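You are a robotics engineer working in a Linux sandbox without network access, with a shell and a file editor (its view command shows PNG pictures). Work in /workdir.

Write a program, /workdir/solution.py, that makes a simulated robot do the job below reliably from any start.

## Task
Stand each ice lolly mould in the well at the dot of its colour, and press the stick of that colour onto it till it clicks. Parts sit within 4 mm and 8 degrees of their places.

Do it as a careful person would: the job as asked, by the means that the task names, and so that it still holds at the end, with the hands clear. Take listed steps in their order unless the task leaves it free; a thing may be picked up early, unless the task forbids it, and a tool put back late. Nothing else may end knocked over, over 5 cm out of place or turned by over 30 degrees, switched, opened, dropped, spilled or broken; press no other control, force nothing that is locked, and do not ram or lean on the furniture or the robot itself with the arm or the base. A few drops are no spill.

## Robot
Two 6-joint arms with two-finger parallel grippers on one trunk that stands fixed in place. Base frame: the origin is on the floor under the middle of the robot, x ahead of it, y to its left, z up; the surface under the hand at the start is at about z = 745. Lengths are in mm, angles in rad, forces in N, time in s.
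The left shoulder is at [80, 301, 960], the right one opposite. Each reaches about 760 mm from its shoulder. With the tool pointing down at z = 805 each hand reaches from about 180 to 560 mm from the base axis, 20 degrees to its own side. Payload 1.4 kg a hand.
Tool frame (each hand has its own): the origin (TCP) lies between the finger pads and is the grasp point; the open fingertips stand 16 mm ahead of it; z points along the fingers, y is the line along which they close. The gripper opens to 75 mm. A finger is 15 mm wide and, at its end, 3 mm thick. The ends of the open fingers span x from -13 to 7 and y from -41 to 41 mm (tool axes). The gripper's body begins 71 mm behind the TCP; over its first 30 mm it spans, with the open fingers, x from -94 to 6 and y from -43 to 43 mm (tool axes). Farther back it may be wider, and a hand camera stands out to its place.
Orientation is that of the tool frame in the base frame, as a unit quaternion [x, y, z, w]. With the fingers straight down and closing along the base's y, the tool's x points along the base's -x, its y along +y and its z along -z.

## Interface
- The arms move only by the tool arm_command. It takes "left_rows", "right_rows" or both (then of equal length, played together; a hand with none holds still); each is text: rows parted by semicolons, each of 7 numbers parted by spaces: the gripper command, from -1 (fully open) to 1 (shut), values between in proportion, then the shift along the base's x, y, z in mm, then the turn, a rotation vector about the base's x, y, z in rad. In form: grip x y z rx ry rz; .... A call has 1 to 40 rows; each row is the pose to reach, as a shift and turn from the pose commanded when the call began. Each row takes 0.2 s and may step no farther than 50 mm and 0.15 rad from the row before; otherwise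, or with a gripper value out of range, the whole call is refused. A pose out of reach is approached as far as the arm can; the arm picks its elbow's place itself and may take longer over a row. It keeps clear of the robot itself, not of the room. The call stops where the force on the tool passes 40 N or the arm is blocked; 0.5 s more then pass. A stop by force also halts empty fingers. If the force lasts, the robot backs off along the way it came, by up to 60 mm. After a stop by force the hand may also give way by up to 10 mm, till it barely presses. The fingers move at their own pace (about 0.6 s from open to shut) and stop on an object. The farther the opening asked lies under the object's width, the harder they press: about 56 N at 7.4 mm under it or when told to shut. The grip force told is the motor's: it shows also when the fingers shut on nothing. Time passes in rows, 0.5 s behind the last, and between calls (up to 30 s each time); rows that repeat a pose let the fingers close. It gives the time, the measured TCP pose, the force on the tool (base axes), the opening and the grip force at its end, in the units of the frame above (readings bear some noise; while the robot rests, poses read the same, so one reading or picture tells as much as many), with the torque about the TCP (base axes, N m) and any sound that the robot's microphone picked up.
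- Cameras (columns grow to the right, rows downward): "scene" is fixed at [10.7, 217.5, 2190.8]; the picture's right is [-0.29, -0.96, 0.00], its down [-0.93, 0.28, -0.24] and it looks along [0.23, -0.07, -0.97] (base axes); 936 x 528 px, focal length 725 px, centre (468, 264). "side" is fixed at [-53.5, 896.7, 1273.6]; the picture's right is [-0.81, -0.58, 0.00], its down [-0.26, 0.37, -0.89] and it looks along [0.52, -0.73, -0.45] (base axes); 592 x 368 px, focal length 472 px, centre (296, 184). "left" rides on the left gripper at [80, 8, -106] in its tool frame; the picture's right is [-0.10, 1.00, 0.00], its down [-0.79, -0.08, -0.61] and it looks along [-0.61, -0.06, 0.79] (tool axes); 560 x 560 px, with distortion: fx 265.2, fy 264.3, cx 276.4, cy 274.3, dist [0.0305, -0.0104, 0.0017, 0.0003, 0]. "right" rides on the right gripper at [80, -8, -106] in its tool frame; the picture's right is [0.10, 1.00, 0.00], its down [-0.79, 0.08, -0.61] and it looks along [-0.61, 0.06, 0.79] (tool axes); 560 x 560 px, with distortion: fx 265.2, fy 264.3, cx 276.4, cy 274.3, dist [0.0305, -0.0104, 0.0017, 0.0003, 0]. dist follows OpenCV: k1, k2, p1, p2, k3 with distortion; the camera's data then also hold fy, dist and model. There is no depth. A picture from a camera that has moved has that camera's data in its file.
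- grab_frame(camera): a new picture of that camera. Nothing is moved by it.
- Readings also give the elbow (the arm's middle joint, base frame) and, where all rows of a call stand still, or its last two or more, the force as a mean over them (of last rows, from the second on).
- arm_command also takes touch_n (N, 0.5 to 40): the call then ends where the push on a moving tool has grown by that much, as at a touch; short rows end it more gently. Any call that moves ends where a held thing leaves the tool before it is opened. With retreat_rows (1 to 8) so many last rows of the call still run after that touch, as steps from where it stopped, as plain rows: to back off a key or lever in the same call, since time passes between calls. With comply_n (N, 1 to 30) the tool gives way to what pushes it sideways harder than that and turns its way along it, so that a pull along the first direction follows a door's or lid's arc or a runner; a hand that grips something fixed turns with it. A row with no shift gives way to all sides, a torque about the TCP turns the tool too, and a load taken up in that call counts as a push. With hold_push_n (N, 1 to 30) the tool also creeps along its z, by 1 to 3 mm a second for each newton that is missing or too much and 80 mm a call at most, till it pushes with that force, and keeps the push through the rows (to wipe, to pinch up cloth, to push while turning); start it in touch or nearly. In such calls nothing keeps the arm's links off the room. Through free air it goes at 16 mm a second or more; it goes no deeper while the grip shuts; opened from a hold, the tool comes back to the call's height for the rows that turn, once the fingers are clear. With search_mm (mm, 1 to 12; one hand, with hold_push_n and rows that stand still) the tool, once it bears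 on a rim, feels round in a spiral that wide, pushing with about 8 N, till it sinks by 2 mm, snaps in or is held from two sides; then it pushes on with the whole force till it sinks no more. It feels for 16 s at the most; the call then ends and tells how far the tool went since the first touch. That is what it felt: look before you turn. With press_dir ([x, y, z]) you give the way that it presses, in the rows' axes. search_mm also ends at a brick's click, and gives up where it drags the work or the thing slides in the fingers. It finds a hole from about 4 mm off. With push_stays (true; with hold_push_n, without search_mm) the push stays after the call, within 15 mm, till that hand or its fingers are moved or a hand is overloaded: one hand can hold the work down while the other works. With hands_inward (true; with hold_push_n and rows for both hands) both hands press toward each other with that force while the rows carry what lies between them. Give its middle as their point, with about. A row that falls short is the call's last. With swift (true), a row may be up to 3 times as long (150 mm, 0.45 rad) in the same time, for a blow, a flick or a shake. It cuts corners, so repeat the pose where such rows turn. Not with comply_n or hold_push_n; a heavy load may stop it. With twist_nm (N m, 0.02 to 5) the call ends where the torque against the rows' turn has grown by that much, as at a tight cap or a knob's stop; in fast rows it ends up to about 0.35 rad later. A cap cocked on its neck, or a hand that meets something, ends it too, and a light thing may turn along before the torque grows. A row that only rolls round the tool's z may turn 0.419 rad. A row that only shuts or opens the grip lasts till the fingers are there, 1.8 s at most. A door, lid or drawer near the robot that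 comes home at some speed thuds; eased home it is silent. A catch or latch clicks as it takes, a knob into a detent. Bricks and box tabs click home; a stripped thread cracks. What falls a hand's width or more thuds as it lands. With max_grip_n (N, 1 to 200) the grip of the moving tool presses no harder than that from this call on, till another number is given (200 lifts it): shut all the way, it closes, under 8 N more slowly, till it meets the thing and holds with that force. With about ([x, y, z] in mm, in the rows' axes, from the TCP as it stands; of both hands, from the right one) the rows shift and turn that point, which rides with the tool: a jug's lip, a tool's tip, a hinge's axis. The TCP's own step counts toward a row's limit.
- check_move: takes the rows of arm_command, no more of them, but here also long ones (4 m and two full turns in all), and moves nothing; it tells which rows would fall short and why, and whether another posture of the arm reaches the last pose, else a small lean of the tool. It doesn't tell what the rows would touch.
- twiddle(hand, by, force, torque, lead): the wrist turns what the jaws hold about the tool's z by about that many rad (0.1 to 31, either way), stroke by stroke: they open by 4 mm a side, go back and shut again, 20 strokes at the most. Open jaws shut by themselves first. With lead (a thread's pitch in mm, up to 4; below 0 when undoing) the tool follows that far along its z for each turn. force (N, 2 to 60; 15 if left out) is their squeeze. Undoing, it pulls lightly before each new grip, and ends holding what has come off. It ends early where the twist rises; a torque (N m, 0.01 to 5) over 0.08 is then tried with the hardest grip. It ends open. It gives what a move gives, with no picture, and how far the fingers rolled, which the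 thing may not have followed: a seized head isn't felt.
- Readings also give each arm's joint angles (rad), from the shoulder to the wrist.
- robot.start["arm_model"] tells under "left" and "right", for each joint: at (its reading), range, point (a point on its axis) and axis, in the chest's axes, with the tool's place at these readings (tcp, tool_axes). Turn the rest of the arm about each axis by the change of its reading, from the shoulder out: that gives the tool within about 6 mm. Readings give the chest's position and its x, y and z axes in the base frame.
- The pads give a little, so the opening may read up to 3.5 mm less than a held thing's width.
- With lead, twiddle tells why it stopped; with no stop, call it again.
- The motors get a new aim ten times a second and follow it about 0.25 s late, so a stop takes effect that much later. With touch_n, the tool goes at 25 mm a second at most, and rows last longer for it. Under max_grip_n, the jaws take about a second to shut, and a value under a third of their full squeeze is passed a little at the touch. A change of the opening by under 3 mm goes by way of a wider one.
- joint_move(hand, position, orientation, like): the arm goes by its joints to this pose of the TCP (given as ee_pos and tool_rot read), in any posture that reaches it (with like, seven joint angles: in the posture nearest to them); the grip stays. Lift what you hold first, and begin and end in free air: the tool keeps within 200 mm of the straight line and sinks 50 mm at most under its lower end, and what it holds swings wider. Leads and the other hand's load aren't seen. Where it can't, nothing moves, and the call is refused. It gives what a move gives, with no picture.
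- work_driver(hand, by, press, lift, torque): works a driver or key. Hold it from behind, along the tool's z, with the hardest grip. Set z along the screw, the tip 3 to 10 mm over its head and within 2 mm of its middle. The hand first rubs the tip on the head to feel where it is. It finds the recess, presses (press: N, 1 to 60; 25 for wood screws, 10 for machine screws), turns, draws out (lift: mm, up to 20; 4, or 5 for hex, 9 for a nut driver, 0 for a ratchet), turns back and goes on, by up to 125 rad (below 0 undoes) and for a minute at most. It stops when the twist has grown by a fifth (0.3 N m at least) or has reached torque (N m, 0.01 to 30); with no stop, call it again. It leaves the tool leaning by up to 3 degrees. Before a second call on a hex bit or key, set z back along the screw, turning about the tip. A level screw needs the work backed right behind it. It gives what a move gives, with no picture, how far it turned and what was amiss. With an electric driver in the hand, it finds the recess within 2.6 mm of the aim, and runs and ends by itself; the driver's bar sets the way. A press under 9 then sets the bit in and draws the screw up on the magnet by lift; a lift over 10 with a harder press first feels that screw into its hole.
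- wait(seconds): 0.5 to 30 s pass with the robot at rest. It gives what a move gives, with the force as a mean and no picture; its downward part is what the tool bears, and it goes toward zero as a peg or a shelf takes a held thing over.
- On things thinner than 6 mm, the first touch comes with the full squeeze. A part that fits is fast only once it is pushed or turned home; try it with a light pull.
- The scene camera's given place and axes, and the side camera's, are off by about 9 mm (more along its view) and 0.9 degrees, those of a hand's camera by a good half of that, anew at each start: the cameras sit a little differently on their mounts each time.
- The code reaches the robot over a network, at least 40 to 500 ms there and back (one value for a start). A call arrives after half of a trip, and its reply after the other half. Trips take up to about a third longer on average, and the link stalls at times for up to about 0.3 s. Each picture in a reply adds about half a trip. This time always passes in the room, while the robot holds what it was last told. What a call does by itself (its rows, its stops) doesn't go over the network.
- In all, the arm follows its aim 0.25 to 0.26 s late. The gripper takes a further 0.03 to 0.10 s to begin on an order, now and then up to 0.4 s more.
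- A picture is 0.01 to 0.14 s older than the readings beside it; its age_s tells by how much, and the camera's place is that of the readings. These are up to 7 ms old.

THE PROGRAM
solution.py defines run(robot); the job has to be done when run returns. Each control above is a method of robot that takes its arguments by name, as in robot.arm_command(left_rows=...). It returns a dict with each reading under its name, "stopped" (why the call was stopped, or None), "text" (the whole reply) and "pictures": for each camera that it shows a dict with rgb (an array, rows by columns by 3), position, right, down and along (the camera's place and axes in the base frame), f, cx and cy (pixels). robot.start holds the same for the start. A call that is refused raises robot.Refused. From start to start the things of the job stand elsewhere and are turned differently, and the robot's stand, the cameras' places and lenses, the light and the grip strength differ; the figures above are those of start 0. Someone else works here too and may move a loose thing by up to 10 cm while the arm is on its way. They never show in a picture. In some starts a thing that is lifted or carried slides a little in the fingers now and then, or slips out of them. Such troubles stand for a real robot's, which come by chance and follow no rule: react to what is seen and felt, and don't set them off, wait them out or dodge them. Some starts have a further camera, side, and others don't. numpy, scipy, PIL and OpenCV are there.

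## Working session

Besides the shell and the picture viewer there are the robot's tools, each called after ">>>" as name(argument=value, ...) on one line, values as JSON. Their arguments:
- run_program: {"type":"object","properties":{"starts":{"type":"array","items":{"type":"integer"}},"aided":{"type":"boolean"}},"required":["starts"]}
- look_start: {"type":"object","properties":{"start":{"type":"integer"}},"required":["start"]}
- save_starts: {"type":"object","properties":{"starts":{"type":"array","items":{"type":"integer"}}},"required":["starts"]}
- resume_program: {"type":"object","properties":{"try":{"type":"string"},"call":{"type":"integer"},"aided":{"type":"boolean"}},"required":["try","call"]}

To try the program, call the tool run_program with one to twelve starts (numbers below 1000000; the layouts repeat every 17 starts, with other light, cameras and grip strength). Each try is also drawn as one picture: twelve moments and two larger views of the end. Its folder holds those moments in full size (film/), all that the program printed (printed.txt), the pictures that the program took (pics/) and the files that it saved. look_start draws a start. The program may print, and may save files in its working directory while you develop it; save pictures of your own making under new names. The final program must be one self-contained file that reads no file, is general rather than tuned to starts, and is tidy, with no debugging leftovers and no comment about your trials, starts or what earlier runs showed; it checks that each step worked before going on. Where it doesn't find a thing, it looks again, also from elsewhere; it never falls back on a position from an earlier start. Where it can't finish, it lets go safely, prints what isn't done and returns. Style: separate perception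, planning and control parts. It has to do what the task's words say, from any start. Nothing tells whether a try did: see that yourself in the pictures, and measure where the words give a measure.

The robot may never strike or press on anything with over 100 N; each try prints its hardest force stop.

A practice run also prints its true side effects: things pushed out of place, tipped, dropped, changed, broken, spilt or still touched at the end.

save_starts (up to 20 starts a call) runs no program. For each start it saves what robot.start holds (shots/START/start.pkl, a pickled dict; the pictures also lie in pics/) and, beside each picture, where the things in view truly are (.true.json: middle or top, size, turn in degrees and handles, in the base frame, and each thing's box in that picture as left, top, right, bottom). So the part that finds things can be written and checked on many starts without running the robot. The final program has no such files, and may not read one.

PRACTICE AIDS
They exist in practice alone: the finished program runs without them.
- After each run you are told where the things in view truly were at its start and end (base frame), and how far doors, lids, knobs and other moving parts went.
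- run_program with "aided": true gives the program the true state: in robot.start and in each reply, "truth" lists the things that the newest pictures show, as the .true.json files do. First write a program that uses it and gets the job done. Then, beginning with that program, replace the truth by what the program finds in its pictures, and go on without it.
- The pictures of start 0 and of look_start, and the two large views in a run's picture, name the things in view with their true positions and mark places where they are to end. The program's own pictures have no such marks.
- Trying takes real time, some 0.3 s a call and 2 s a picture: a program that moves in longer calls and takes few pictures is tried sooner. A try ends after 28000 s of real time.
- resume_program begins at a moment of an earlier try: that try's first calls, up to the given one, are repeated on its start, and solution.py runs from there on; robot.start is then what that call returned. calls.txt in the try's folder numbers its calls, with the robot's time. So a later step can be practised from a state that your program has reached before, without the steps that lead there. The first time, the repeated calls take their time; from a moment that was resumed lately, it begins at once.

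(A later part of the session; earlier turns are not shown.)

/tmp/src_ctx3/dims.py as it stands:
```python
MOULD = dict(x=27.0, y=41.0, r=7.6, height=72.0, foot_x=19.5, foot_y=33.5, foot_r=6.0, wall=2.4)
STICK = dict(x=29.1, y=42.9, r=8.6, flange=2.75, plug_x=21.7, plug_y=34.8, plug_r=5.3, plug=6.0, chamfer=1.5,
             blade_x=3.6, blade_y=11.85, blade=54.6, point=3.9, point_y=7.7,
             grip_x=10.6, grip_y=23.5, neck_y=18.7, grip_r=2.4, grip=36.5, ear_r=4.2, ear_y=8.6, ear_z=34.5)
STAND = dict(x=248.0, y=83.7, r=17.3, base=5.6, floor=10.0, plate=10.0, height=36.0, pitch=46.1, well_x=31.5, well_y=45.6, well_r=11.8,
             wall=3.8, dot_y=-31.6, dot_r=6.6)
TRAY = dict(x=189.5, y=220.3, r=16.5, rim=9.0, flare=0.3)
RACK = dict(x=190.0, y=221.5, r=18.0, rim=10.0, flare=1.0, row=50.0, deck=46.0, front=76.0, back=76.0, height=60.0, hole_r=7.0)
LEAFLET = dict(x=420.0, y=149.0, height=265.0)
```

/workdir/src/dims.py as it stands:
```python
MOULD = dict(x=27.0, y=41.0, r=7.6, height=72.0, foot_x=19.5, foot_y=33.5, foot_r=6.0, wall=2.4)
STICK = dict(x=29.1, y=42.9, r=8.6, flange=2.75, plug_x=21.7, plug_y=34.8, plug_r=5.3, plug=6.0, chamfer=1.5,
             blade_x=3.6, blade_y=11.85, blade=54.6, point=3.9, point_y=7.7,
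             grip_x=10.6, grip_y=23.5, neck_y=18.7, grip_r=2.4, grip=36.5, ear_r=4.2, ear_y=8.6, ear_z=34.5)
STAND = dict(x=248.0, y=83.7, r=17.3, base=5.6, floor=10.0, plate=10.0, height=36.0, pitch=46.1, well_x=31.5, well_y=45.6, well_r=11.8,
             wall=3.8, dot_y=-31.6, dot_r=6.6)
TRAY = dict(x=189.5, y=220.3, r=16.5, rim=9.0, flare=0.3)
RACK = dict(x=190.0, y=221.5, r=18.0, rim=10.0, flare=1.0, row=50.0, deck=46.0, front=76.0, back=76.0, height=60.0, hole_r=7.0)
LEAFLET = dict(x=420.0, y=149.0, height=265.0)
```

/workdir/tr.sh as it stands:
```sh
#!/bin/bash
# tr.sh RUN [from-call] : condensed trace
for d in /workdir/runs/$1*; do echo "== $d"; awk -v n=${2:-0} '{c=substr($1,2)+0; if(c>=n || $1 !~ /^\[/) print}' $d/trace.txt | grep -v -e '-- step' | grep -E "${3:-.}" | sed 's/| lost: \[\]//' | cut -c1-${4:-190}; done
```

>>> run_program(starts=[0,1,6,7], aided=true)

```text
start 0: the program ran to its end; ended at 216 s after 88 calls; force stops 0; side effects: none; picture: runs/019_start0/film.png
truly, at the start (base frame, mm): white lolly stand middle [525.0, 227.0, 763.0], turned -82.0 degrees; red lolly mould middle [561.0, 514.0, 785.0], turned -86.0 degrees; orange lolly mould middle [354.0, 552.0, 781.0], turned -132.0 degrees; yellow lolly mould middle [561.0, 456.0, 785.0], turned -88.0 degrees; green lolly mould middle [379.0, 318.0, 781.0], turned -61.0 degrees; blue lolly mould middle [337.0, 403.0, 781.0], turned 46.0 degrees; red lolly stick middle [436.0, 26.0, 766.0], turned -74.0 degrees; orange lolly stick middle [568.0, -48.0, 802.0], turned -90.0 degrees; yellow lolly stick middle [429.0, -72.0, 773.0], turned 84.0 degrees; green lolly stick middle [336.0, -22.0, 762.0], turned 79.0 degrees; blue lolly stick middle [568.0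, 2.0, 802.0], turned -90.0 degrees; teal tray middle [511.0, 485.0, 751.0], turned -90.0 degrees
truly, at the end (base frame, mm): white lolly stand middle [525.0, 227.0, 763.0], turned -82.0 degrees; red lolly mould middle [561.0, 514.0, 785.0], turned -86.0 degrees; orange lolly mould middle [354.0, 552.0, 781.0], turned -132.0 degrees; yellow lolly mould middle [561.0, 456.0, 785.0], turned -88.0 degrees; green lolly mould middle [532.0, 181.0, 791.0], turned -84.0 degrees; blue lolly mould middle [337.0, 403.0, 781.0], turned 46.0 degrees; red lolly stick middle [436.0, 26.0, 766.0], turned -74.0 degrees; orange lolly stick middle [568.0, -48.0, 802.0], turned -90.0 degrees; yellow lolly stick middle [429.0, -72.0, 773.0], turned 84.0 degrees; green lolly stick middle [531.0, 181.0, 819.0], turned -84.0 degrees; blue lolly stick middle [568.0, 2.0, 802.0], turned -90.0 degrees; teal tray middle [511.0, 485.0, 751.0], turned -90.0 degrees
Not done: red mould, orange mould, yellow mould, blue mould, red stick, orange stick, yellow stick, blue stick

start 1: the program ran to its end; ended at 252 s after 105 calls; force stops 0; side effects: none; picture: runs/019_start1/film.png
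truly, at the start (base frame, mm): white lolly stand middle [513.0, 223.0, 763.0], turned -50.0 degrees; red lolly mould middle [537.0, 520.0, 785.0], turned 178.0 degrees; orange lolly mould middle [432.0, 657.0, 781.0], turned 13.0 degrees; yellow lolly mould middle [577.0, 429.0, 785.0], turned 79.0 degrees; green lolly mould middle [435.0, 431.0, 785.0], turned -136.0 degrees; blue lolly mould middle [364.0, 524.0, 781.0], turned -33.0 degrees; red lolly stick middle [420.0, -50.0, 764.0], turned 1.0 degrees; orange lolly stick middle [588.0, -83.0, 766.0], turned -61.0 degrees; yellow lolly stick middle [587.0, -149.0, 762.0], turned 176.0 degrees; green lolly stick middle [420.0, 36.0, 766.0], turned 124.0 degrees; blue lolly stick middle [561.0, 0.0, 802.0], turned -90.0 degrees; teal tray middle [516.0, 468.0, 751.0], turned -89.0 degrees; grey tray middle [511.0, -25.0, 775.0], turned -90.0 degrees
truly, at the end (base frame, mm): white lolly stand middle [482.0, 240.0, 763.0], turned -46.0 degrees; red lolly mould middle [450.0, 272.0, 791.0], turned 135.0 degrees; orange lolly mould middle [432.0, 657.0, 781.0], turned 13.0 degrees; yellow lolly mould middle [577.0, 429.0, 785.0], turned 79.0 degrees; green lolly mould middle [435.0, 431.0, 785.0], turned -136.0 degrees; blue lolly mould middle [364.0, 524.0, 781.0], turned -33.0 degrees; red lolly stick middle [383.0, 165.0, 762.0], turned -165.0 degrees; orange lolly stick middle [588.0, -83.0, 766.0], turned -61.0 degrees; yellow lolly stick middle [587.0, -149.0, 762.0], turned 176.0 degrees; green lolly stick middle [420.0, 36.0, 766.0], turned 124.0 degrees; blue lolly stick middle [561.0, 0.0, 802.0], turned -90.0 degrees; teal tray middle [516.0, 468.0, 751.0], turned -89.0 degrees
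Trouble: the red mould isn't seen where it was expected
Trouble: the red mould isn't seen where it was expected
Trouble: the red mould isn't seen where it was expected
Trouble: the red mould isn't seen where it was expected
Trouble: the red mould isn't seen where it was expected
Trouble: the red mould isn't seen where it was expected
Trouble: the red mould isn't seen where it was expected
Trouble: the red mould isn't seen where it was expected
Trouble: the red mould isn't seen where it was expected
Not done: orange mould, yellow mould, green mould, blue mould, red stick, orange stick, yellow stick, green stick, blue stick

start 6: the program ran to its end; ended at 242 s after 134 calls; force stops 0; side effects: none; picture: runs/019_start6/film.png
truly, at the start (base frame, mm): white lolly stand middle [506.0, 244.0, 763.0], turned -44.0 degrees; red lolly mould middle [553.0, 552.0, 785.0], turned -76.0 degrees; orange lolly mould middle [472.0, 694.0, 781.0], turned -151.0 degrees; yellow lolly mould middle [540.0, 412.0, 785.0], turned 21.0 degrees; green lolly mould middle [441.0, 427.0, 785.0], turned -45.0 degrees; blue lolly mould middle [461.0, 485.0, 785.0], turned -93.0 degrees; red lolly stick middle [423.0, -27.0, 766.0], turned -140.0 degrees; orange lolly stick middle [560.0, -110.0, 802.0], turned 24.0 degrees; yellow lolly stick middle [491.0, -106.0, 770.0], turned -118.0 degrees; green lolly stick middle [427.0, 52.0, 764.0], turned 40.0 degrees; blue lolly stick middle [589.0, 19.0, 766.0], turned 30.0 degrees; teal tray middle [511.0, 485.0, 751.0], turned -90.0 degrees; grey tray middle [511.0, -25.0, 775.0], turned -90.0 degrees
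truly, at the end (base frame, mm): white lolly stand middle [506.0, 244.0, 763.0], turned -44.0 degrees; red lolly mould middle [553.0, 552.0, 785.0], turned -76.0 degrees; orange lolly mould middle [472.0, 694.0, 781.0], turned -151.0 degrees; yellow lolly mould middle [540.0, 412.0, 785.0], turned 21.0 degrees; green lolly mould middle [441.0, 427.0, 785.0], turned -45.0 degrees; blue lolly mould middle [309.0, 133.0, 781.0], turned -146.0 degrees; red lolly stick middle [423.0, -27.0, 766.0], turned -140.0 degrees; orange lolly stick middle [560.0, -110.0, 802.0], turned 24.0 degrees; yellow lolly stick middle [491.0, -106.0, 770.0], turned -118.0 degrees; green lolly stick middle [427.0, 52.0, 764.0], turned 40.0 degrees; blue lolly stick middle [589.0, 19.0, 766.0], turned 30.0 degrees; teal tray middle [511.0, 485.0, 751.0], turned -90.0 degrees
Trouble: the blue mould doesn't go into its well
Trouble: the blue mould doesn't go into its well
Trouble: the blue mould doesn't go into its well
Trouble: the blue mould doesn't go into its well
Trouble: the blue mould doesn't go into its well
Trouble: the blue mould doesn't go into its well
Trouble: the blue mould doesn't go into its well
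Trouble: the blue mould doesn't go into its well
Trouble: the blue mould doesn't go into its well
Not done: red mould, orange mould, yellow mould, green mould, blue mould, red stick, orange stick, yellow stick, green stick, blue stick

start 7: the program ran to its end; ended at 501 s after 188 calls; force stops 0; side effects: none; picture: runs/019_start7/film.png
truly, at the start (base frame, mm): white lolly stand middle [484.0, 257.0, 763.0], turned -35.0 degrees; red lolly mould middle [562.0, 581.0, 785.0], turned -126.0 degrees; orange lolly mould middle [487.0, 586.0, 785.0], turned -166.0 degrees; yellow lolly mould middle [561.0, 506.0, 785.0], turned -88.0 degrees; green lolly mould middle [461.0, 478.0, 785.0], turned -81.0 degrees; blue lolly mould middle [360.0, 608.0, 781.0], turned -164.0 degrees; red lolly stick middle [372.0, 86.0, 762.0], turned -85.0 degrees; orange lolly stick middle [718.0, -156.0, 762.0], turned -70.0 degrees; yellow lolly stick middle [508.0, -99.0, 758.0], turned -105.0 degrees; green lolly stick middle [426.0, 83.0, 764.0], turned -86.0 degrees; blue lolly stick middle [601.0, 105.0, 769.0], turned 107.0 degrees; teal tray middle [511.0, 535.0, 751.0], turned -90.0 degrees
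truly, at the end (base frame, mm): white lolly stand middle [484.0, 257.0, 763.0], turned -35.0 degrees; red lolly mould middle [562.0, 581.0, 785.0], turned -126.0 degrees; orange lolly mould middle [487.0, 586.0, 785.0], turned -166.0 degrees; yellow lolly mould middle [561.0, 506.0, 785.0], turned -88.0 degrees; green lolly mould middle [461.0, 478.0, 785.0], turned -81.0 degrees; blue lolly mould middle [559.0, 205.0, 791.0], turned 146.0 degrees; red lolly stick middle [372.0, 86.0, 762.0], turned -85.0 degrees; orange lolly stick middle [718.0, -156.0, 762.0], turned -70.0 degrees; yellow lolly stick middle [508.0, -99.0, 758.0], turned -105.0 degrees; green lolly stick middle [426.0, 83.0, 764.0], turned -86.0 degrees; blue lolly stick middle [278.0, 276.0, 769.0], turned 27.0 degrees; teal tray middle [511.0, 535.0, 751.0], turned -90.0 degrees
Trouble: the blue mould isn't seen where it was expected
Trouble: the blue mould isn't seen where it was expected
Trouble: the blue mould isn't seen where it was expected
Trouble: the blue mould isn't seen where it was expected
Trouble: the blue mould isn't seen where it was expected
Trouble: the blue mould isn't seen where it was expected
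Trouble: the blue mould isn't seen where it was expected
Trouble: the blue mould isn't seen where it was expected
Trouble: the blue mould isn't seen where it was expected
Trouble: the fingers don't get round the blue mould
Trouble: the fingers don't get round the blue mould
Trouble: the fingers don't get round the blue mould
Trouble: the fingers don't get round the blue mould
Not done: red mould, orange mould, yellow mould, green mould, blue mould, red stick, orange stick, yellow stick, green stick, blue stick
```

```bash
cd /workdir; ./tr.sh 019_start0; ./tr.sh 019_start1 | head -90
```

```text
== /workdir/runs/019_start0
[4 t8 r19]   look side  
[6 t15 r25]   look left  
[8 t18 r30]   look left  
[10 t23 r36]   look left  
[12 t27 r40]   look left  
[15 t36 r51]   look right  
[17 t40 r56]   look right  
[19 t44 r62]   look right  
[21 t48 r67]   look right  
[22 t55 r126] SURVEY rm1.16 om1.02 ym1.22 gm1.06 bm1.04 rs1.16 os1.20 ys1.20 gs1.17 bs1.17[]
[22 t55 r137] PICK green mould left h0 ah3 mis1/-0 sp17 c0.5 total 1.1 least 1.5 tooltilt 12 at [372. 322. 782.] tilt 1 true [379.0, 318.0, 781.0] tilt 0
[24 t88 r166]   look left green mould:True 1.5mm 1.0d 
[24 t88 r167]   adjusted h0 ah3 mis1/-0 sp17 c0.3
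[26 t91 r171]   look left green mould:True 0.2mm 0.2d 
[27 t94 r174]   settle 0.5->0.5 in 0
[28 t96 r176]   took gap 25.2 of 27.0 F [ 0.1 -0.1  3.2]
[30 t98 r184]   look left green mould:True 1.4mm 3.2d 
[30 t98 r184] SEAT green mould left tooltilt 11
[32 t102 r193]   look left green mould:True 0.2mm 0.1d; stand:True 1.3mm 0.1d 
[34 t106 r199]   look left stand:True 0.4mm 0.0d; green mould:True 0.1mm 0.1d 
[39 t113 r213]   settle 4.0->1.6 in 5
[44 t121 r228]   look left stand:True 0.5mm 0.1d; green mould:True 1.0mm 2.4d 
[44 t121 r228]   HOME green mould [0.6 0.1 2.5] true [531.0, 181.0, 791.0] tilt 0
[44 t121 r234] PICK green stick right h5 ah3 mis-1/-0 sp16 c5.4 total 6.3 least 1.5 tooltilt 5 at [330. -20. 761.] tilt 106 true [336.0, -22.0, 762.0] tilt 106
[47 t135 r249]   look right green stick:True 6.0mm 1.3d 
[47 t135 r249]   adjusted h5 ah3 mis-1/-0 sp16 c0.9
[49 t138 r253]   look right green stick:True 0.8mm 0.2d 
[51 t141 r257]   settle 4.5->0.4 in 2
[53 t143 r261]   look right green stick:True 0.5mm 0.3d 
[53 t143 r261]   settle 1.3->1.3 in 0
[54 t145 r263]   took gap 11.1 of 11.9 F [ 0.2 -0.4  2.2]
[55 t145 r265]   look right green stick:True 0.7mm 1.1d 
[57 t150 r274]   look right green stick:True 0.4mm 0.3d 
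[57 t150 r274] HANDOVER green stick from right h0 ah4 mis-0/0 sp20 c0.5 cost 3.9
[60 t160 r291]   look left green stick:True 2.8mm 3.0d 
[62 t163 r297]   look left green stick:True 1.3mm 0.4d 
[63 t166 r301]   settle 0.3->0.3 in 0
[64 t167 r302]   took gap 10.9 of 10.6 F [-0.4 -0.2  0.4]
[69 t178 r320]   look left green stick:True 0.7mm 0.8d 
[69 t178 r320] SEAT green stick left tooltilt 18
[71 t183 r328]   look left green stick:True 0.7mm 0.1d; green mould:True 1.0mm 0.3d 
[73 t186 r333]   look left green stick:True 0.2mm 0.1d; green mould:True 0.7mm 0.2d 
[77 t193 r342]   settle 2.2->2.4 in 3
[78 t194 r344]    push -0 F [ 1.3 -0.2  3.1] off [ 1.3 23.9  0.5]
[79 t196 r348]    push 2 F [ 0.3 -1.   7.3] off [ 1.1 22.4  0.7]
[80 t198 r351]    push 4 F [-0.5 -0.4  6.9] off [ 0.7 16.5  0.7]
[81 t200 r354]    push 5 F [0.1 0.8 6.7] off [ 0.6 12.4  0.6]
[82 t202 r357]    push 8 F [-0.5 -0.4  6.7] off [0.6 2.3 0.2]
[83 t204 r361]   !! None snap
[83 t204 r361]    push 11 F [-1.3 -0.3  8.4] off [ 1.  -2.5  0.4]
[87 t209 r369]   look left green mould:True 0.3mm 0.2d; green stick:True 0.5mm 1.1d 
[87 t209 r369]   HOME green stick [0.1 0.1 0.9] true [531.0, 181.0, 819.0] tilt 1
[88 t216 r373] END cpu 51.297394541 ['red mould', 'orange mould', 'yellow mould', 'blue mould', 'red stick', 'orange stick', 'yellow stick', 'blue stick']
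== /workdir/runs/019_start1
[4 t7 r18]   look side  
[6 t14 r24]   look left  
[8 t17 r28]   look left  
[10 t21 r33]   look left  
[12 t25 r38]   look left  
[15 t34 r47]   look right  
[17 t38 r52]   look right  
[19 t42 r57]   look right  
[21 t45 r63]   look right  
[22 t51 r119] SURVEY rm1.22 om1.22 ym1.20 gm1.18 bm1.07 rs1.14 os1.17 ys1.19 gs1.20 bs1.14[]
[22 t51 r133] PICK red mould left h0 ah4 mis5/0 sp22 c0.9 total 1.9 least 1.5 tooltilt 15 at [536. 518. 784.] tilt 0 true [537.0, 520.0, 785.0] tilt 0
[24 t85 r162]   look left red mould:True 4.1mm 0.7d 
[24 t85 r162]   adjusted h0 ah4 mis5/1 sp22 c0.7
[26 t87 r166]   look left red mould:True 0.8mm 0.2d 
[27 t90 r168]   settle 1.1->1.1 in 0
[28 t91 r171]   took gap 25.8 of 27.0 F [-0.3  0.4  2.5]
[30 t95 r181]   look left red mould:True 3.0mm 3.2d 
[30 t95 r181] SEAT red mould left tooltilt 17
[32 t99 r192]   look left red mould:True 0.4mm 0.3d; stand:True 0.8mm 0.1d 
[34 t102 r199]   look left stand:True 0.6mm 0.0d; red mould:True 0.0mm 0.2d 
[39 t109 r213]   settle 2.6->0.6 in 5
[44 t116 r227]   look left stand:True 0.6mm 0.1d; red mould:True 1.0mm 1.2d 
[44 t116 r227]   HOME red mould [0.4 0.1 1.2] true [454.0, 293.0, 791.0] tilt 0
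[44 t116 r235] PICK red stick left h1 ah8 mis12/-7 sp17 c6.6 total 7.2 least 1.5 tooltilt 33 at [417. -55. 765.] tilt 93 true [420.0, -50.0, 764.0] tilt 93
[47 t133 r253]   look left red stick:True 3.2mm 5.5d 
[47 t133 r254]   adjusted h1 ah7 mis10/-8 sp17 c2.6
[49 t135 r258]   look left red stick:True 1.7mm 1.5d 
[50 t137 r260]   settle 3.2->1.3 in 1
[52 t139 r263]   look left red stick:True 1.2mm 0.7d 
[54 t142 r265]   settle 2.0->0.8 in 2
[55 t143 r267]   took gap 22.6 of 24.0 F [0.4 0.1 0.5]
[56 t143 r269]   look left red stick:True 4.9mm 8.8d 
[58 t148 r278]   look left red stick:True 0.8mm 1.1d 
[58 t148 r278] SEAT red stick left tooltilt 61
[61 t156 r292]   look left red stick:True 0.2mm 0.7d; red mould:None 0.6mm 0.1d 
[61 t156 r292] TROUBLE the red mould isn't seen where it was expected
[63 t164 r305]   look right red mould:True 4.3mm 0.4d 
[63 t164 r305] SEAT red stick left tooltilt 61
[64 t164 r307]   look left red stick:True 0.1mm 0.2d; red mould:None 0.2mm 0.0d 
[64 t164 r307] TROUBLE the red mould isn't seen where it was expected
[64 t164 r308] SEAT red stick left tooltilt 61
[65 t164 r310]   look left red stick:True 0.0mm 0.1d; red mould:None 0.1mm 0.0d 
[65 t164 r310] TROUBLE the red mould isn't seen where it was expected
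[65 t164 r310] SEAT red stick left tooltilt 61
[66 t164 r312]   look left red stick:True 0.0mm 0.1d; red mould:None 0.1mm 0.0d 
[66 t164 r312] TROUBLE the red mould isn't seen where it was expected
[66 t164 r312] SEAT red stick left tooltilt 61
[67 t164 r314]   look left red stick:True 0.0mm 0.1d; red mould:None 0.1mm 0.0d 
[67 t164 r314] TROUBLE the red mould isn't seen where it was expected
[67 t164 r314] SEAT red stick left tooltilt 61
[68 t164 r316]   look left red stick:True 0.0mm 0.1d; red mould:None 0.0mm 0.0d 
[68 t164 r316] TROUBLE the red mould isn't seen where it was expected
[68 t164 r316] SEAT red stick left tooltilt 61
[69 t164 r318]   look left red stick:True 0.0mm 0.1d; red mould:None 0.1mm 0.0d 
[69 t164 r319] TROUBLE the red mould isn't seen where it was expected
[69 t164 r319] SEAT red stick left tooltilt 61
[70 t164 r320]   look left red stick:True 0.0mm 0.1d; red mould:None 0.0mm 0.0d 
[70 t164 r320] TROUBLE the red mould isn't seen where it was expected
[70 t164 r320] SEAT red stick left tooltilt 61
[71 t164 r322]   look left red stick:True 0.0mm 0.1d; red mould:None 0.0mm 0.0d 
[71 t164 r322] TROUBLE the red mould isn't seen where it was expected
[71 t164 r323] LAY red stick at [377.5 162.  760.5]
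[74 t183 r341]   look left red stick:True 0.0mm 0.1d 
[78 t189 r348]   look left red stick:True 9.8mm 28.6d 
[78 t189 r348] SEARCH red mould
[80 t194 r354]   look scene  
[81 t194 r356]   look side  
[84 t201 r364]   look left red mould:True 0.7mm 1.0d 
[87 t210 r374]   look left red mould:True 1.9mm 0.1d 
[87 t210 r375]   found red mould 1.16 at [453. 291. 791.] tilt 1 true [454.0, 293.0, 791.0] tilt 0
[87 t210 r381] PICK red mould left h0 ah0 mis0/0 sp18 c0.4 total 1.5 least 1.5 tooltilt 6 at [453. 291. 791.] tilt 1 true [454.0, 293.0, 791.0] tilt 0
[89 t221 r389]   look left red mould:True 1.8mm 0.4d 
[89 t221 r389]   adjusted h0 ah0 mis0/0 sp18 c0.3
[91 t224 r393]   look left red mould:True 0.6mm 0.1d 
[92 t226 r394]   settle 1.3->1.3 in 0
[93 t228 r396]   took gap 24.9 of 27.0 F [-1.5 -1.1  1.9]
[95 t235 r408]   look left red mould:True 1.2mm 0.9d 
[95 t235 r408] SEAT red mould left tooltilt 7
[97 t237 r413]   look left red mould:True 0.5mm 0.3d; stand:True 1.3mm 0.2d 
[99 t240 r419]   look left stand:True 1.2mm 0.2d; red mould:True 0.1mm 0.1d 
[100 t242 r421]   settle 3.4->1.0 in 1
[104 t248 r431]   look left stand:True 0.8mm 0.1d; red mould:True 1.1mm 0.9d 
[104 t248 r431]   HOME red mould [ 0.3 -0.   0.8] true [450.0, 272.0, 791.0] tilt 0
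[105 t252 r434] END cpu 66.552812937 ['orange mould', 'yellow mould', 'green mould', 'blue mould', 'red stick', 'orange stick', 'yellow stick', 'green stick', 'blue stick']
```

```bash
cd /workdir; wc -l src/*; ls dev; cat build.py; cat tr.sh
```

```text
   165 src/a_geometry.py
   252 src/b_shapes.py
   389 src/c_vision.py
   128 src/d_belief.py
     9 src/dims.py
   345 src/e_world.py
   134 src/f_grasps.py
   380 src/g_planner.py
   114 src/h_control.py
   306 src/i_skills.py
   104 src/j_job.py
  2326 total
__pycache__
ba.py
base0.py
bot1.py
calrec.pkl
dbg.py
ed.py
kin.py
logged.py
m1.txt
m2.txt
mkstates.py
mont.py
only
rend.py
replay.py
sol.py
state0.pkl
state1.pkl
state10.pkl
state11.pkl
state12.pkl
state13.pkl
state14.pkl
state15.pkl
state16.pkl
state2.pkl
state3.pkl
state4.pkl
state5.pkl
state6.pkl
state7.pkl
state8.pkl
state9.pkl
t1.py
t10.py
t11.py
t12.py
t13.py
t14.py
t15.py
t16.py
t2.py
t20.py
t21.py
t22.py
t23.py
t3.py
t4.py
t5.py
t6.py
t7.py
t8.py
t9.py
tracer.py
variant
viz.py
w_e1.py
w_e2.py
w_e3.py
w_e4.py
w_fric.py
w_job.py
w_only.py
w_survey.py
import glob,sys
t='\n\n'.join(open(f).read() for f in sorted(glob.glob('/workdir/src/[a-z]_*.py'))).replace('#DIMS\n',open('/workdir/src/dims.py').read())
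open('/workdir/dev/sol.py','w').write(t)
if len(sys.argv)>1:
    if sys.argv[1]!='final': t+='\n\n'+open('/workdir/dev/'+sys.argv[1]+'.py').read()
    open('/workdir/solution.py','w').write(t)
#!/bin/bash
# tr.sh RUN [from-call] : condensed trace
for d in /workdir/runs/$1*; do echo "== $d"; awk -v n=${2:-0} '{c=substr($1,2)+0; if(c>=n || $1 !~ /^\[/) print}' $d/trace.txt | grep -v -e '-- step' | grep -E "${3:-.}" | sed 's/| lost: \[\]//' | cut -c1-${4:-190}; done
```

```bash
cd /workdir; cat src/i_skills.py src/j_job.py
```

```text
# ======================================================================================
# Control: skills, each of which checks by sight and touch that it worked
# ======================================================================================

# Tool poses from which a hand's camera looks over the table: place, then yaw, tilt and roll in degrees.
SURVEY = {"left": (((400, 480, 950), 20, 10, 20), ((450, 330, 930), -20, 20, 10), ((380, 180, 940), 0, 15, -35), ((420, 40, 940), -35, 25, -15)),
          "right": (((400, -350, 950), 10, 10, 0), ((470, -200, 930), 40, 25, -10), ((350, -80, 940), 0, 20, 20), ((400, 50, 950), 35, 25, 0))}
# Steps of pressing a stick: height over its seat, and force.
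PRESSING = ((17, 0), (11, 2), (5, 4), (0, 5), (0, 8), (0, 11), (0, 14), (0, 18), (0, 23))
FAST, SLOW, CREEP = 170.0, 50.0, 30.0


class Trouble(Exception):
    """A step did not go as planned."""


class Moving:
    """Moves of the arms."""

    def __init__(self, robot):
        self.world = World()
        self.planner = Planner(self.world)
        self.arms = Arms(robot, self.world)

    def moved(self, hand, completed):
        """Checks a move: a held part has to be in the fingers still, and nothing may have stopped the arm."""
        for part in self.world.held(hand):
            if self.world.tools[hand].gap < part.width - 3.2:
                part.attach(None)
                part.found = part.sure = False
                raise Trouble(f"the {part} slipped out of the fingers")
        if not completed:
            raise Trouble(f"the {hand} arm was stopped: {self.arms.reply['stopped']}")

    def travel(self, hand, goal):
        """Goes through free air to some joint angles; the other arm makes way if need be."""
        tool = self.world.tools[hand]
        if np.abs(tool.joints - goal).max() < 0.03:
            return
        for attempt in range(4):
            way = self.planner.route(hand, goal, max(tool.gap, self.arms.opening[hand]), high=attempt < 2)
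            if way is not None:
                return self.moved(hand, self.arms.follow(hand, way, FAST))
            if attempt == 0 and goal is not PARKED[hand]:
                self.park(OTHER[hand])
        raise Trouble(f"the {hand} arm has no free way")

    def go(self, hand, T):
        self.travel(hand, inverse(hand, T)[0])

    def park(self, hand):
        self.travel(hand, PARKED[hand])

    def glide(self, hand, *poses, speed=SLOW):
        self.moved(hand, self.arms.glide(hand, poses, speed))

    def open(self, hand, opening=OPEN):
        if abs(self.arms.opening[hand] - opening) > 1:
            self.arms.set_opening(hand, min(opening, OPEN))

    def withdraw(self, hand, opening, distance=STANDOFF):
        """Opens the fingers that far and draws them straight back."""
        if np.linalg.norm(self.arms.force(hand)) > 4:
            self.arms.relax(hand)
        self.open(hand, opening)
        self.arms.glide(hand, [self.world.tools[hand].pose @ shift(z=-distance)], SLOW)


class Looking(Moving):
    """Taking pictures, and going where they show what is needed."""

    def __init__(self, robot):
        super().__init__(robot)
        self.fixed_cameras = [camera for camera in ("scene", "side") if camera in robot.start["pictures"]]
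        for hand in HANDS:
            self.world.fit_fingers(self.world.view(hand, robot.start["pictures"][hand]))

    def look(self, camera, *focus):
        """Takes a picture and measures what it shows; gives the view and what was seen of each thing."""
        view = self.arms.look(camera)
        if camera in HANDS and self.world.tools[camera].gap > OPEN - 1.5:
            self.world.fit_fingers(view)
        return view, self.world.observe(view, focus)

    def sight(self, hand, thing, *others, needed=True):
        """Measures things with a hand's camera. None may be gone, and the first has to be seen if it is needed."""
        seen = self.look(hand, *others, thing)[1]
        if needed and not seen.get(thing):
            thing.sure = False
        for one in (thing, *others):
            if not one.sure:
                raise Trouble(f"the {one} isn't seen where it was expected")
        return seen

    def overview(self):
        """Looks from above with both arms out of the way, and finds the fixtures that aren't where they were."""
        world = self.world
        for hand in HANDS:
            self.park(hand)
        view = self.look("scene")[0] if world.surveyed else self.arms.look("scene")
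        for fixture in (world.tray, world.leaflet, world.stand, world.rack):
            if not fixture.sure:
                world.find_fixture(view, fixture)
        return [view] + [self.look(camera)[0] for camera in self.fixed_cameras[1:]]

    def sweep(self):
        """Looks over the whole table with the cameras of the free hands."""
        views = []
        for hand in (h for h in HANDS if not self.world.held(h)):
            self.open(hand)
            for place, *angles in SURVEY[hand]:
                yaw, tilt, roll = rad(angles)
                self.go(hand, tool_pose(place, yaw, tilt) @ turn(2, roll))
                views.append(self.look(hand)[0])
            self.park(hand)
        return views

    def survey(self):
        world = self.world
        views = self.overview() + self.sweep()
        for colour in COLOURS:
            world.find_parts([world.aim(view) for view in views], [world.moulds[colour], world.sticks[colour]])
        world.surveyed = True

    def near_look(self, thing, views):
        """Takes a picture of a thing from near by and from another side than the given views."""
        vantage = self.planner.vantage(thing, [view.pose[:3, 3] for view in views if view.camera in HANDS])
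        if vantage is None:
            raise Trouble(f"there is no near look at the {thing}")
        self.travel(*vantage)
        self.open(vantage[0])
        return self.look(vantage[0], thing)

    def search(self, part):
        """Finds a part anew: from above, then from near by, and all over the table if need be."""
        world, swept = self.world, False
        parts = [p for p in (part, world.twin(part)) if p is part or not p.sure and p.parent not in world.tools.values()]
        views = self.overview()
        for count in range(5):
            world.find_parts([world.aim(view) for view in views], parts)
            if part.sure and count > 1 or swept and not part.found:
                break
            if part.found:
                views.append(self.near_look(part, views)[0])
            else:
                views, swept = views + self.sweep(), True
        part.sure = part.found
        if not part.found:
            raise Trouble(f"the {part} isn't found")

    def examine(self, part, hand):
        """Finds anew how a held part sits in the fingers, with the other hand's camera too if need be."""
        world = self.world
        grasps = grasps_of(part.kind)
        holds = grasps["held"][np.abs(grasps["width"] - world.tools[hand].gap - 1) < 4]
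        views = [self.arms.look(hand)]
        if not world.find_held(views, part, holds):
            self.go(hand, tool_pose((370, 40 * SIDE[hand], 900), -0.9 * SIDE[hand], 0.7))
            views = [self.look(hand)[0]]
            for _ in range(2):
                views.append(self.near_look(part, views)[0])
                if world.find_held([world.aim(view) for view in views], part, holds):
                    break
        part.sure = True


class Skills(Looking):
    """Handling the parts."""

    def close_in(self, part, hand, grasp, careful):
        """From the standoff, brings the fingers round a part under the eye of their camera."""
        tool = self.world.tools[hand]
        self.open(hand, grasp["opening"])
        self.glide(hand, part.pose @ grasp["pose"] @ shift(z=-26))
        self.sight(hand, part, needed=False)
        if careful:
            self.arms.settle(hand, part.pose @ grasp["pose"] @ shift(z=-22), 1.5, tries=3)
        self.glide(hand, part.pose @ grasp["pose"] @ shift(z=-14), part.pose @ grasp["pose"], speed=CREEP)
        if careful:
            self.sight(hand, part, needed=False)
        if apart(tool.pose, part.pose @ grasp["pose"])[0] > 7 or self.arms.settle(hand, part.pose @ grasp["pose"], 1.8, tries=4) > 5:
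            raise Trouble(f"the fingers don't get round the {part}")

    def take(self, part, hand, grasp):
        """Shuts the fingers, which draw the part to their middle and turn it square to them."""
        tool = self.world.tools[hand]
        self.arms.set_opening(hand, 0)
        if not min(grasp["width"] - 2.8, 4) < tool.gap + 0.2 < grasp["opening"] - 4:
            raise Trouble(f"the fingers have missed the {part}")
        off = pose(p=(inv(part.pose @ grasp["pose"]) @ tool.pose)[:3, 3] * (1, 0, 1))
        askew = to_vector(grasp["held"] @ inv(grasp["pose"]))
        part.reset(inv(grasp["held"] @ off), spread(1.5, 3) + 0.6 * np.outer(askew, askew), tool)
        part.width, part.home = tool.gap + 1.5, False

    def let_go(self, part, hand, parent=None, spare=SPARE):
        part.attach(parent)
        part.loosen(spread(1.5, 3))
        self.withdraw(hand, self.world.tools[hand].gap + 1.5 + spare)

    def pick(self, part, plan):
        """Takes a part and lifts it, unless it already stands in its seat."""
        world, hand, tool = self.world, plan.hand, self.world.tools[plan.hand]
        standoff = part.pose @ plan.grasp["pose"] @ shift(z=-STANDOFF)
        self.arms.opening[hand] = plan.grasp["opening"]
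        self.go(hand, standoff)
        self.sight(hand, part)
        grasp = self.planner.adjust(part, plan)
        if grasp is None:
            raise Trouble(f"the {part} lies otherwise than planned for")
        entered, careful = world.entered(part), plan.cost > 2.5
        self.planner.failures.append(part.pose @ grasp["pose"])
        try:
            self.close_in(part, hand, grasp, careful)
            self.take(part, hand, grasp)
            if entered and part.kind == "stick":
                return
            if careful and not self.look(hand, part)[1][part]:
                world.find_held([self.arms.look(hand)], part, np.array([grasp["pose"], grasp["held"]]))
            lift = self.planner.lift(part, hand, tool.pose, part.local, tool.gap, 2.5 - plan.least)
            if lift is None:
                raise Trouble(f"the {part} can't be drawn out")
            self.glide(hand, *lift[0], speed=CREEP if lift[1] > 0.8 else SLOW)
        except Trouble:
            part.attach(None)
            part.sure = False
            self.withdraw(hand, grasp["opening"])
            raise
        self.planner.failures.pop()
        part.sure = bool(self.look(hand, part)[1][part])

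    def hand_over(self, part, hand, move):
        taker, giver = OTHER[hand], self.world.tools[hand]
        self.go(hand, move.meeting @ inv(part.local))
        self.arms.opening[taker] = move.grasp["opening"]
        self.go(taker, part.pose @ move.grasp["pose"] @ shift(z=-STANDOFF))
        try:
            self.sight(taker, part)
            self.close_in(part, taker, move.grasp, False)
            self.take(part, taker, move.grasp)
        except Trouble:
            self.withdraw(taker, move.grasp["opening"])
            raise
        self.withdraw(hand, giver.gap + 15)
        self.park(hand)
        self.moved(taker, True)
        part.sure = bool(self.look(taker, part)[1][part])

    def lay(self, part, hand, move):
        """Puts a held part down on a free spot."""
        self.go(hand, shift(z=50) @ move.place @ inv(part.local))
        self.sight(hand, part, needed=False)
        self.glide(hand, move.place @ inv(part.local))
        self.let_go(part, hand, spare=16)
        part.sure = bool(self.look(hand, part)[1][part])

    def seat(self, part, hand, way):
        """Carries a part over its seat, and sets it there."""
        frame, local = self.world.seat(part)

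        def over(height):
            return shift(z=height) @ frame.pose @ local @ way @ inv(part.local)

        if not self.world.entered(part):
            self.go(hand, over(ENTRY_HEIGHT[part.kind]))
            self.sight(hand, frame, part)
        (self.stand_in_well if part.kind == "mould" else self.press_on)(part, hand, over)

    def stand_in_well(self, mould, hand, over):
        stand = self.world.stand
        self.glide(hand, over(37))
        self.sight(hand, mould, stand, needed=False)
        self.arms.settle(hand, over(33), 1.2, mould.local, 0.3)
        self.glide(hand, over(16), over(-3), speed=CREEP)
        if self.world.off_seat(mould)[1] > 6:
            self.glide(hand, over(50))
            raise Trouble(f"the {mould} doesn't go into its well")
        self.let_go(mould, hand, stand)
        self.check(mould, hand)

    def press_on(self, stick, hand, over):
        world, mould, tool = self.world, self.world.twin(stick), self.world.tools[hand]
        if not world.entered(stick):
            self.glide(hand, over(66))
            self.sight(hand, mould, stick, needed=False)
            self.glide(hand, over(56), over(26))
            self.arms.settle(hand, over(23), 1.2, stick.local, 0.3, 3)
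        heard, aim = len(self.arms.sounds), np.zeros(3)
        for height, force in PRESSING:
            if height < world.off_seat(stick)[1] or force > 4:
                self.moved(hand, self.arms.push(hand, pose(p=aim) @ over(height), -force * UP))
                aim += 0.5 * (over(height) - tool.pose)[:3, 3] * (1, 1, 0)
            if "snap" in str(self.arms.sounds[heard:]):
                stick.clicked = True
                break
        self.let_go(stick, hand, mould)
        self.check(stick, hand)

    def check(self, part, hand):
        """Looks whether a part that was let go sits on its seat."""
        self.world.suppose_seated(part)
        if not self.look(hand, self.world.seat(part)[0], part)[1][part]:
            self.near_look(part, [])
        part.home = self.world.is_home(part)
        if not part.home:
            part.attach(None)
            raise Trouble(f"the {part} doesn't sit right")
# ======================================================================================
# The job
# ======================================================================================


class Job:
    """First the moulds, then the sticks; after any trouble it looks again and plans anew."""

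    PATIENCE = 9

    def __init__(self, robot):
        self.robot, self.skills = robot, Skills(robot)
        self.world, self.planner = self.skills.world, self.skills.planner
        self.tries = {part: 0 for part in self.world.parts}
        self.part, self.aside = None, False

    def pending(self):
        """The parts to work on next, those tried least first."""
        world = self.world
        waiting = [p for p in world.parts if not p.home and self.tries[p] < self.PATIENCE]
        moulds = [p for p in waiting if p.kind == "mould"]
        return sorted(moulds or [p for p in waiting if world.twin(p).home], key=lambda p: self.tries[p] // 2)

    def choose(self, parts):
        """The next part to pick, its pick, and whether it only goes out of the way."""
        for effort in range(len(LEAST_GAPS)):
            options = []
            for part in parts:
                blockers = self.planner.in_the_way(part)
                target, aside = (blockers[0], True) if blockers else (part, False)
                if not target.sure:
                    return target, None, aside
                pick = self.planner.fetch(target, effort, aside)
                if pick:
                    options.append((target, pick, aside))
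                    if pick.cost < 9:
                        break
            if options:
                return min(options, key=lambda option: option[1].cost)
        return parts[0], None, False

    def carry_on(self, part, hand):
        """The next step with a part that is in a hand."""
        skills = self.skills
        if not part.sure:
            return skills.examine(part, hand)
        move = self.planner.onward(part, hand, self.aside or self.tries[part] >= self.PATIENCE)
        if isinstance(move, Seating):
            skills.seat(part, hand, move.way)
        elif isinstance(move, Handover):
            skills.hand_over(part, hand, move)
        elif isinstance(move, Laying):
            self.tries[part] += 1
            skills.lay(part, hand, move)
        else:
            skills.let_go(part, hand)

    def step(self):
        """Does the next thing; False when nothing is left to do."""
        world, skills = self.world, self.skills
        if not world.surveyed:
            skills.survey()
            return True
        if not all(fixture.sure for fixture in world.fixtures):
            skills.overview()
            for fixture in world.fixtures:
                fixture.sure = fixture.found
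        for part in world.parts:
            if part.home and not part.sure:
                self.part = part
                skills.near_look(part, [])
                part.home = world.is_home(part)
        for hand in HANDS:
            for self.part in world.held(hand):
                self.carry_on(self.part, hand)
                return True
        parts = self.pending()
        if not parts:
            return False
        self.part, pick, self.aside = self.choose(parts)
        if pick:
            skills.pick(self.part, pick)
        else:
            self.tries[self.part] += 1
            skills.search(self.part)
        return True

    def run(self):
        for _ in range(160):
            try:
                if not self.step():
                    break
            except (Trouble, self.robot.Refused) as trouble:
                print(f"Trouble: {trouble}")
                if self.part:
                    self.tries[self.part] += 1
        for hand in HANDS:
            self.skills.park(hand)
        undone = [str(part) for part in self.world.parts if not part.home]
        print("Not done: " + ", ".join(undone) if undone else "All five moulds stand in their wells, with their sticks clicked on.")


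def run(robot):
    Job(robot).run()
```

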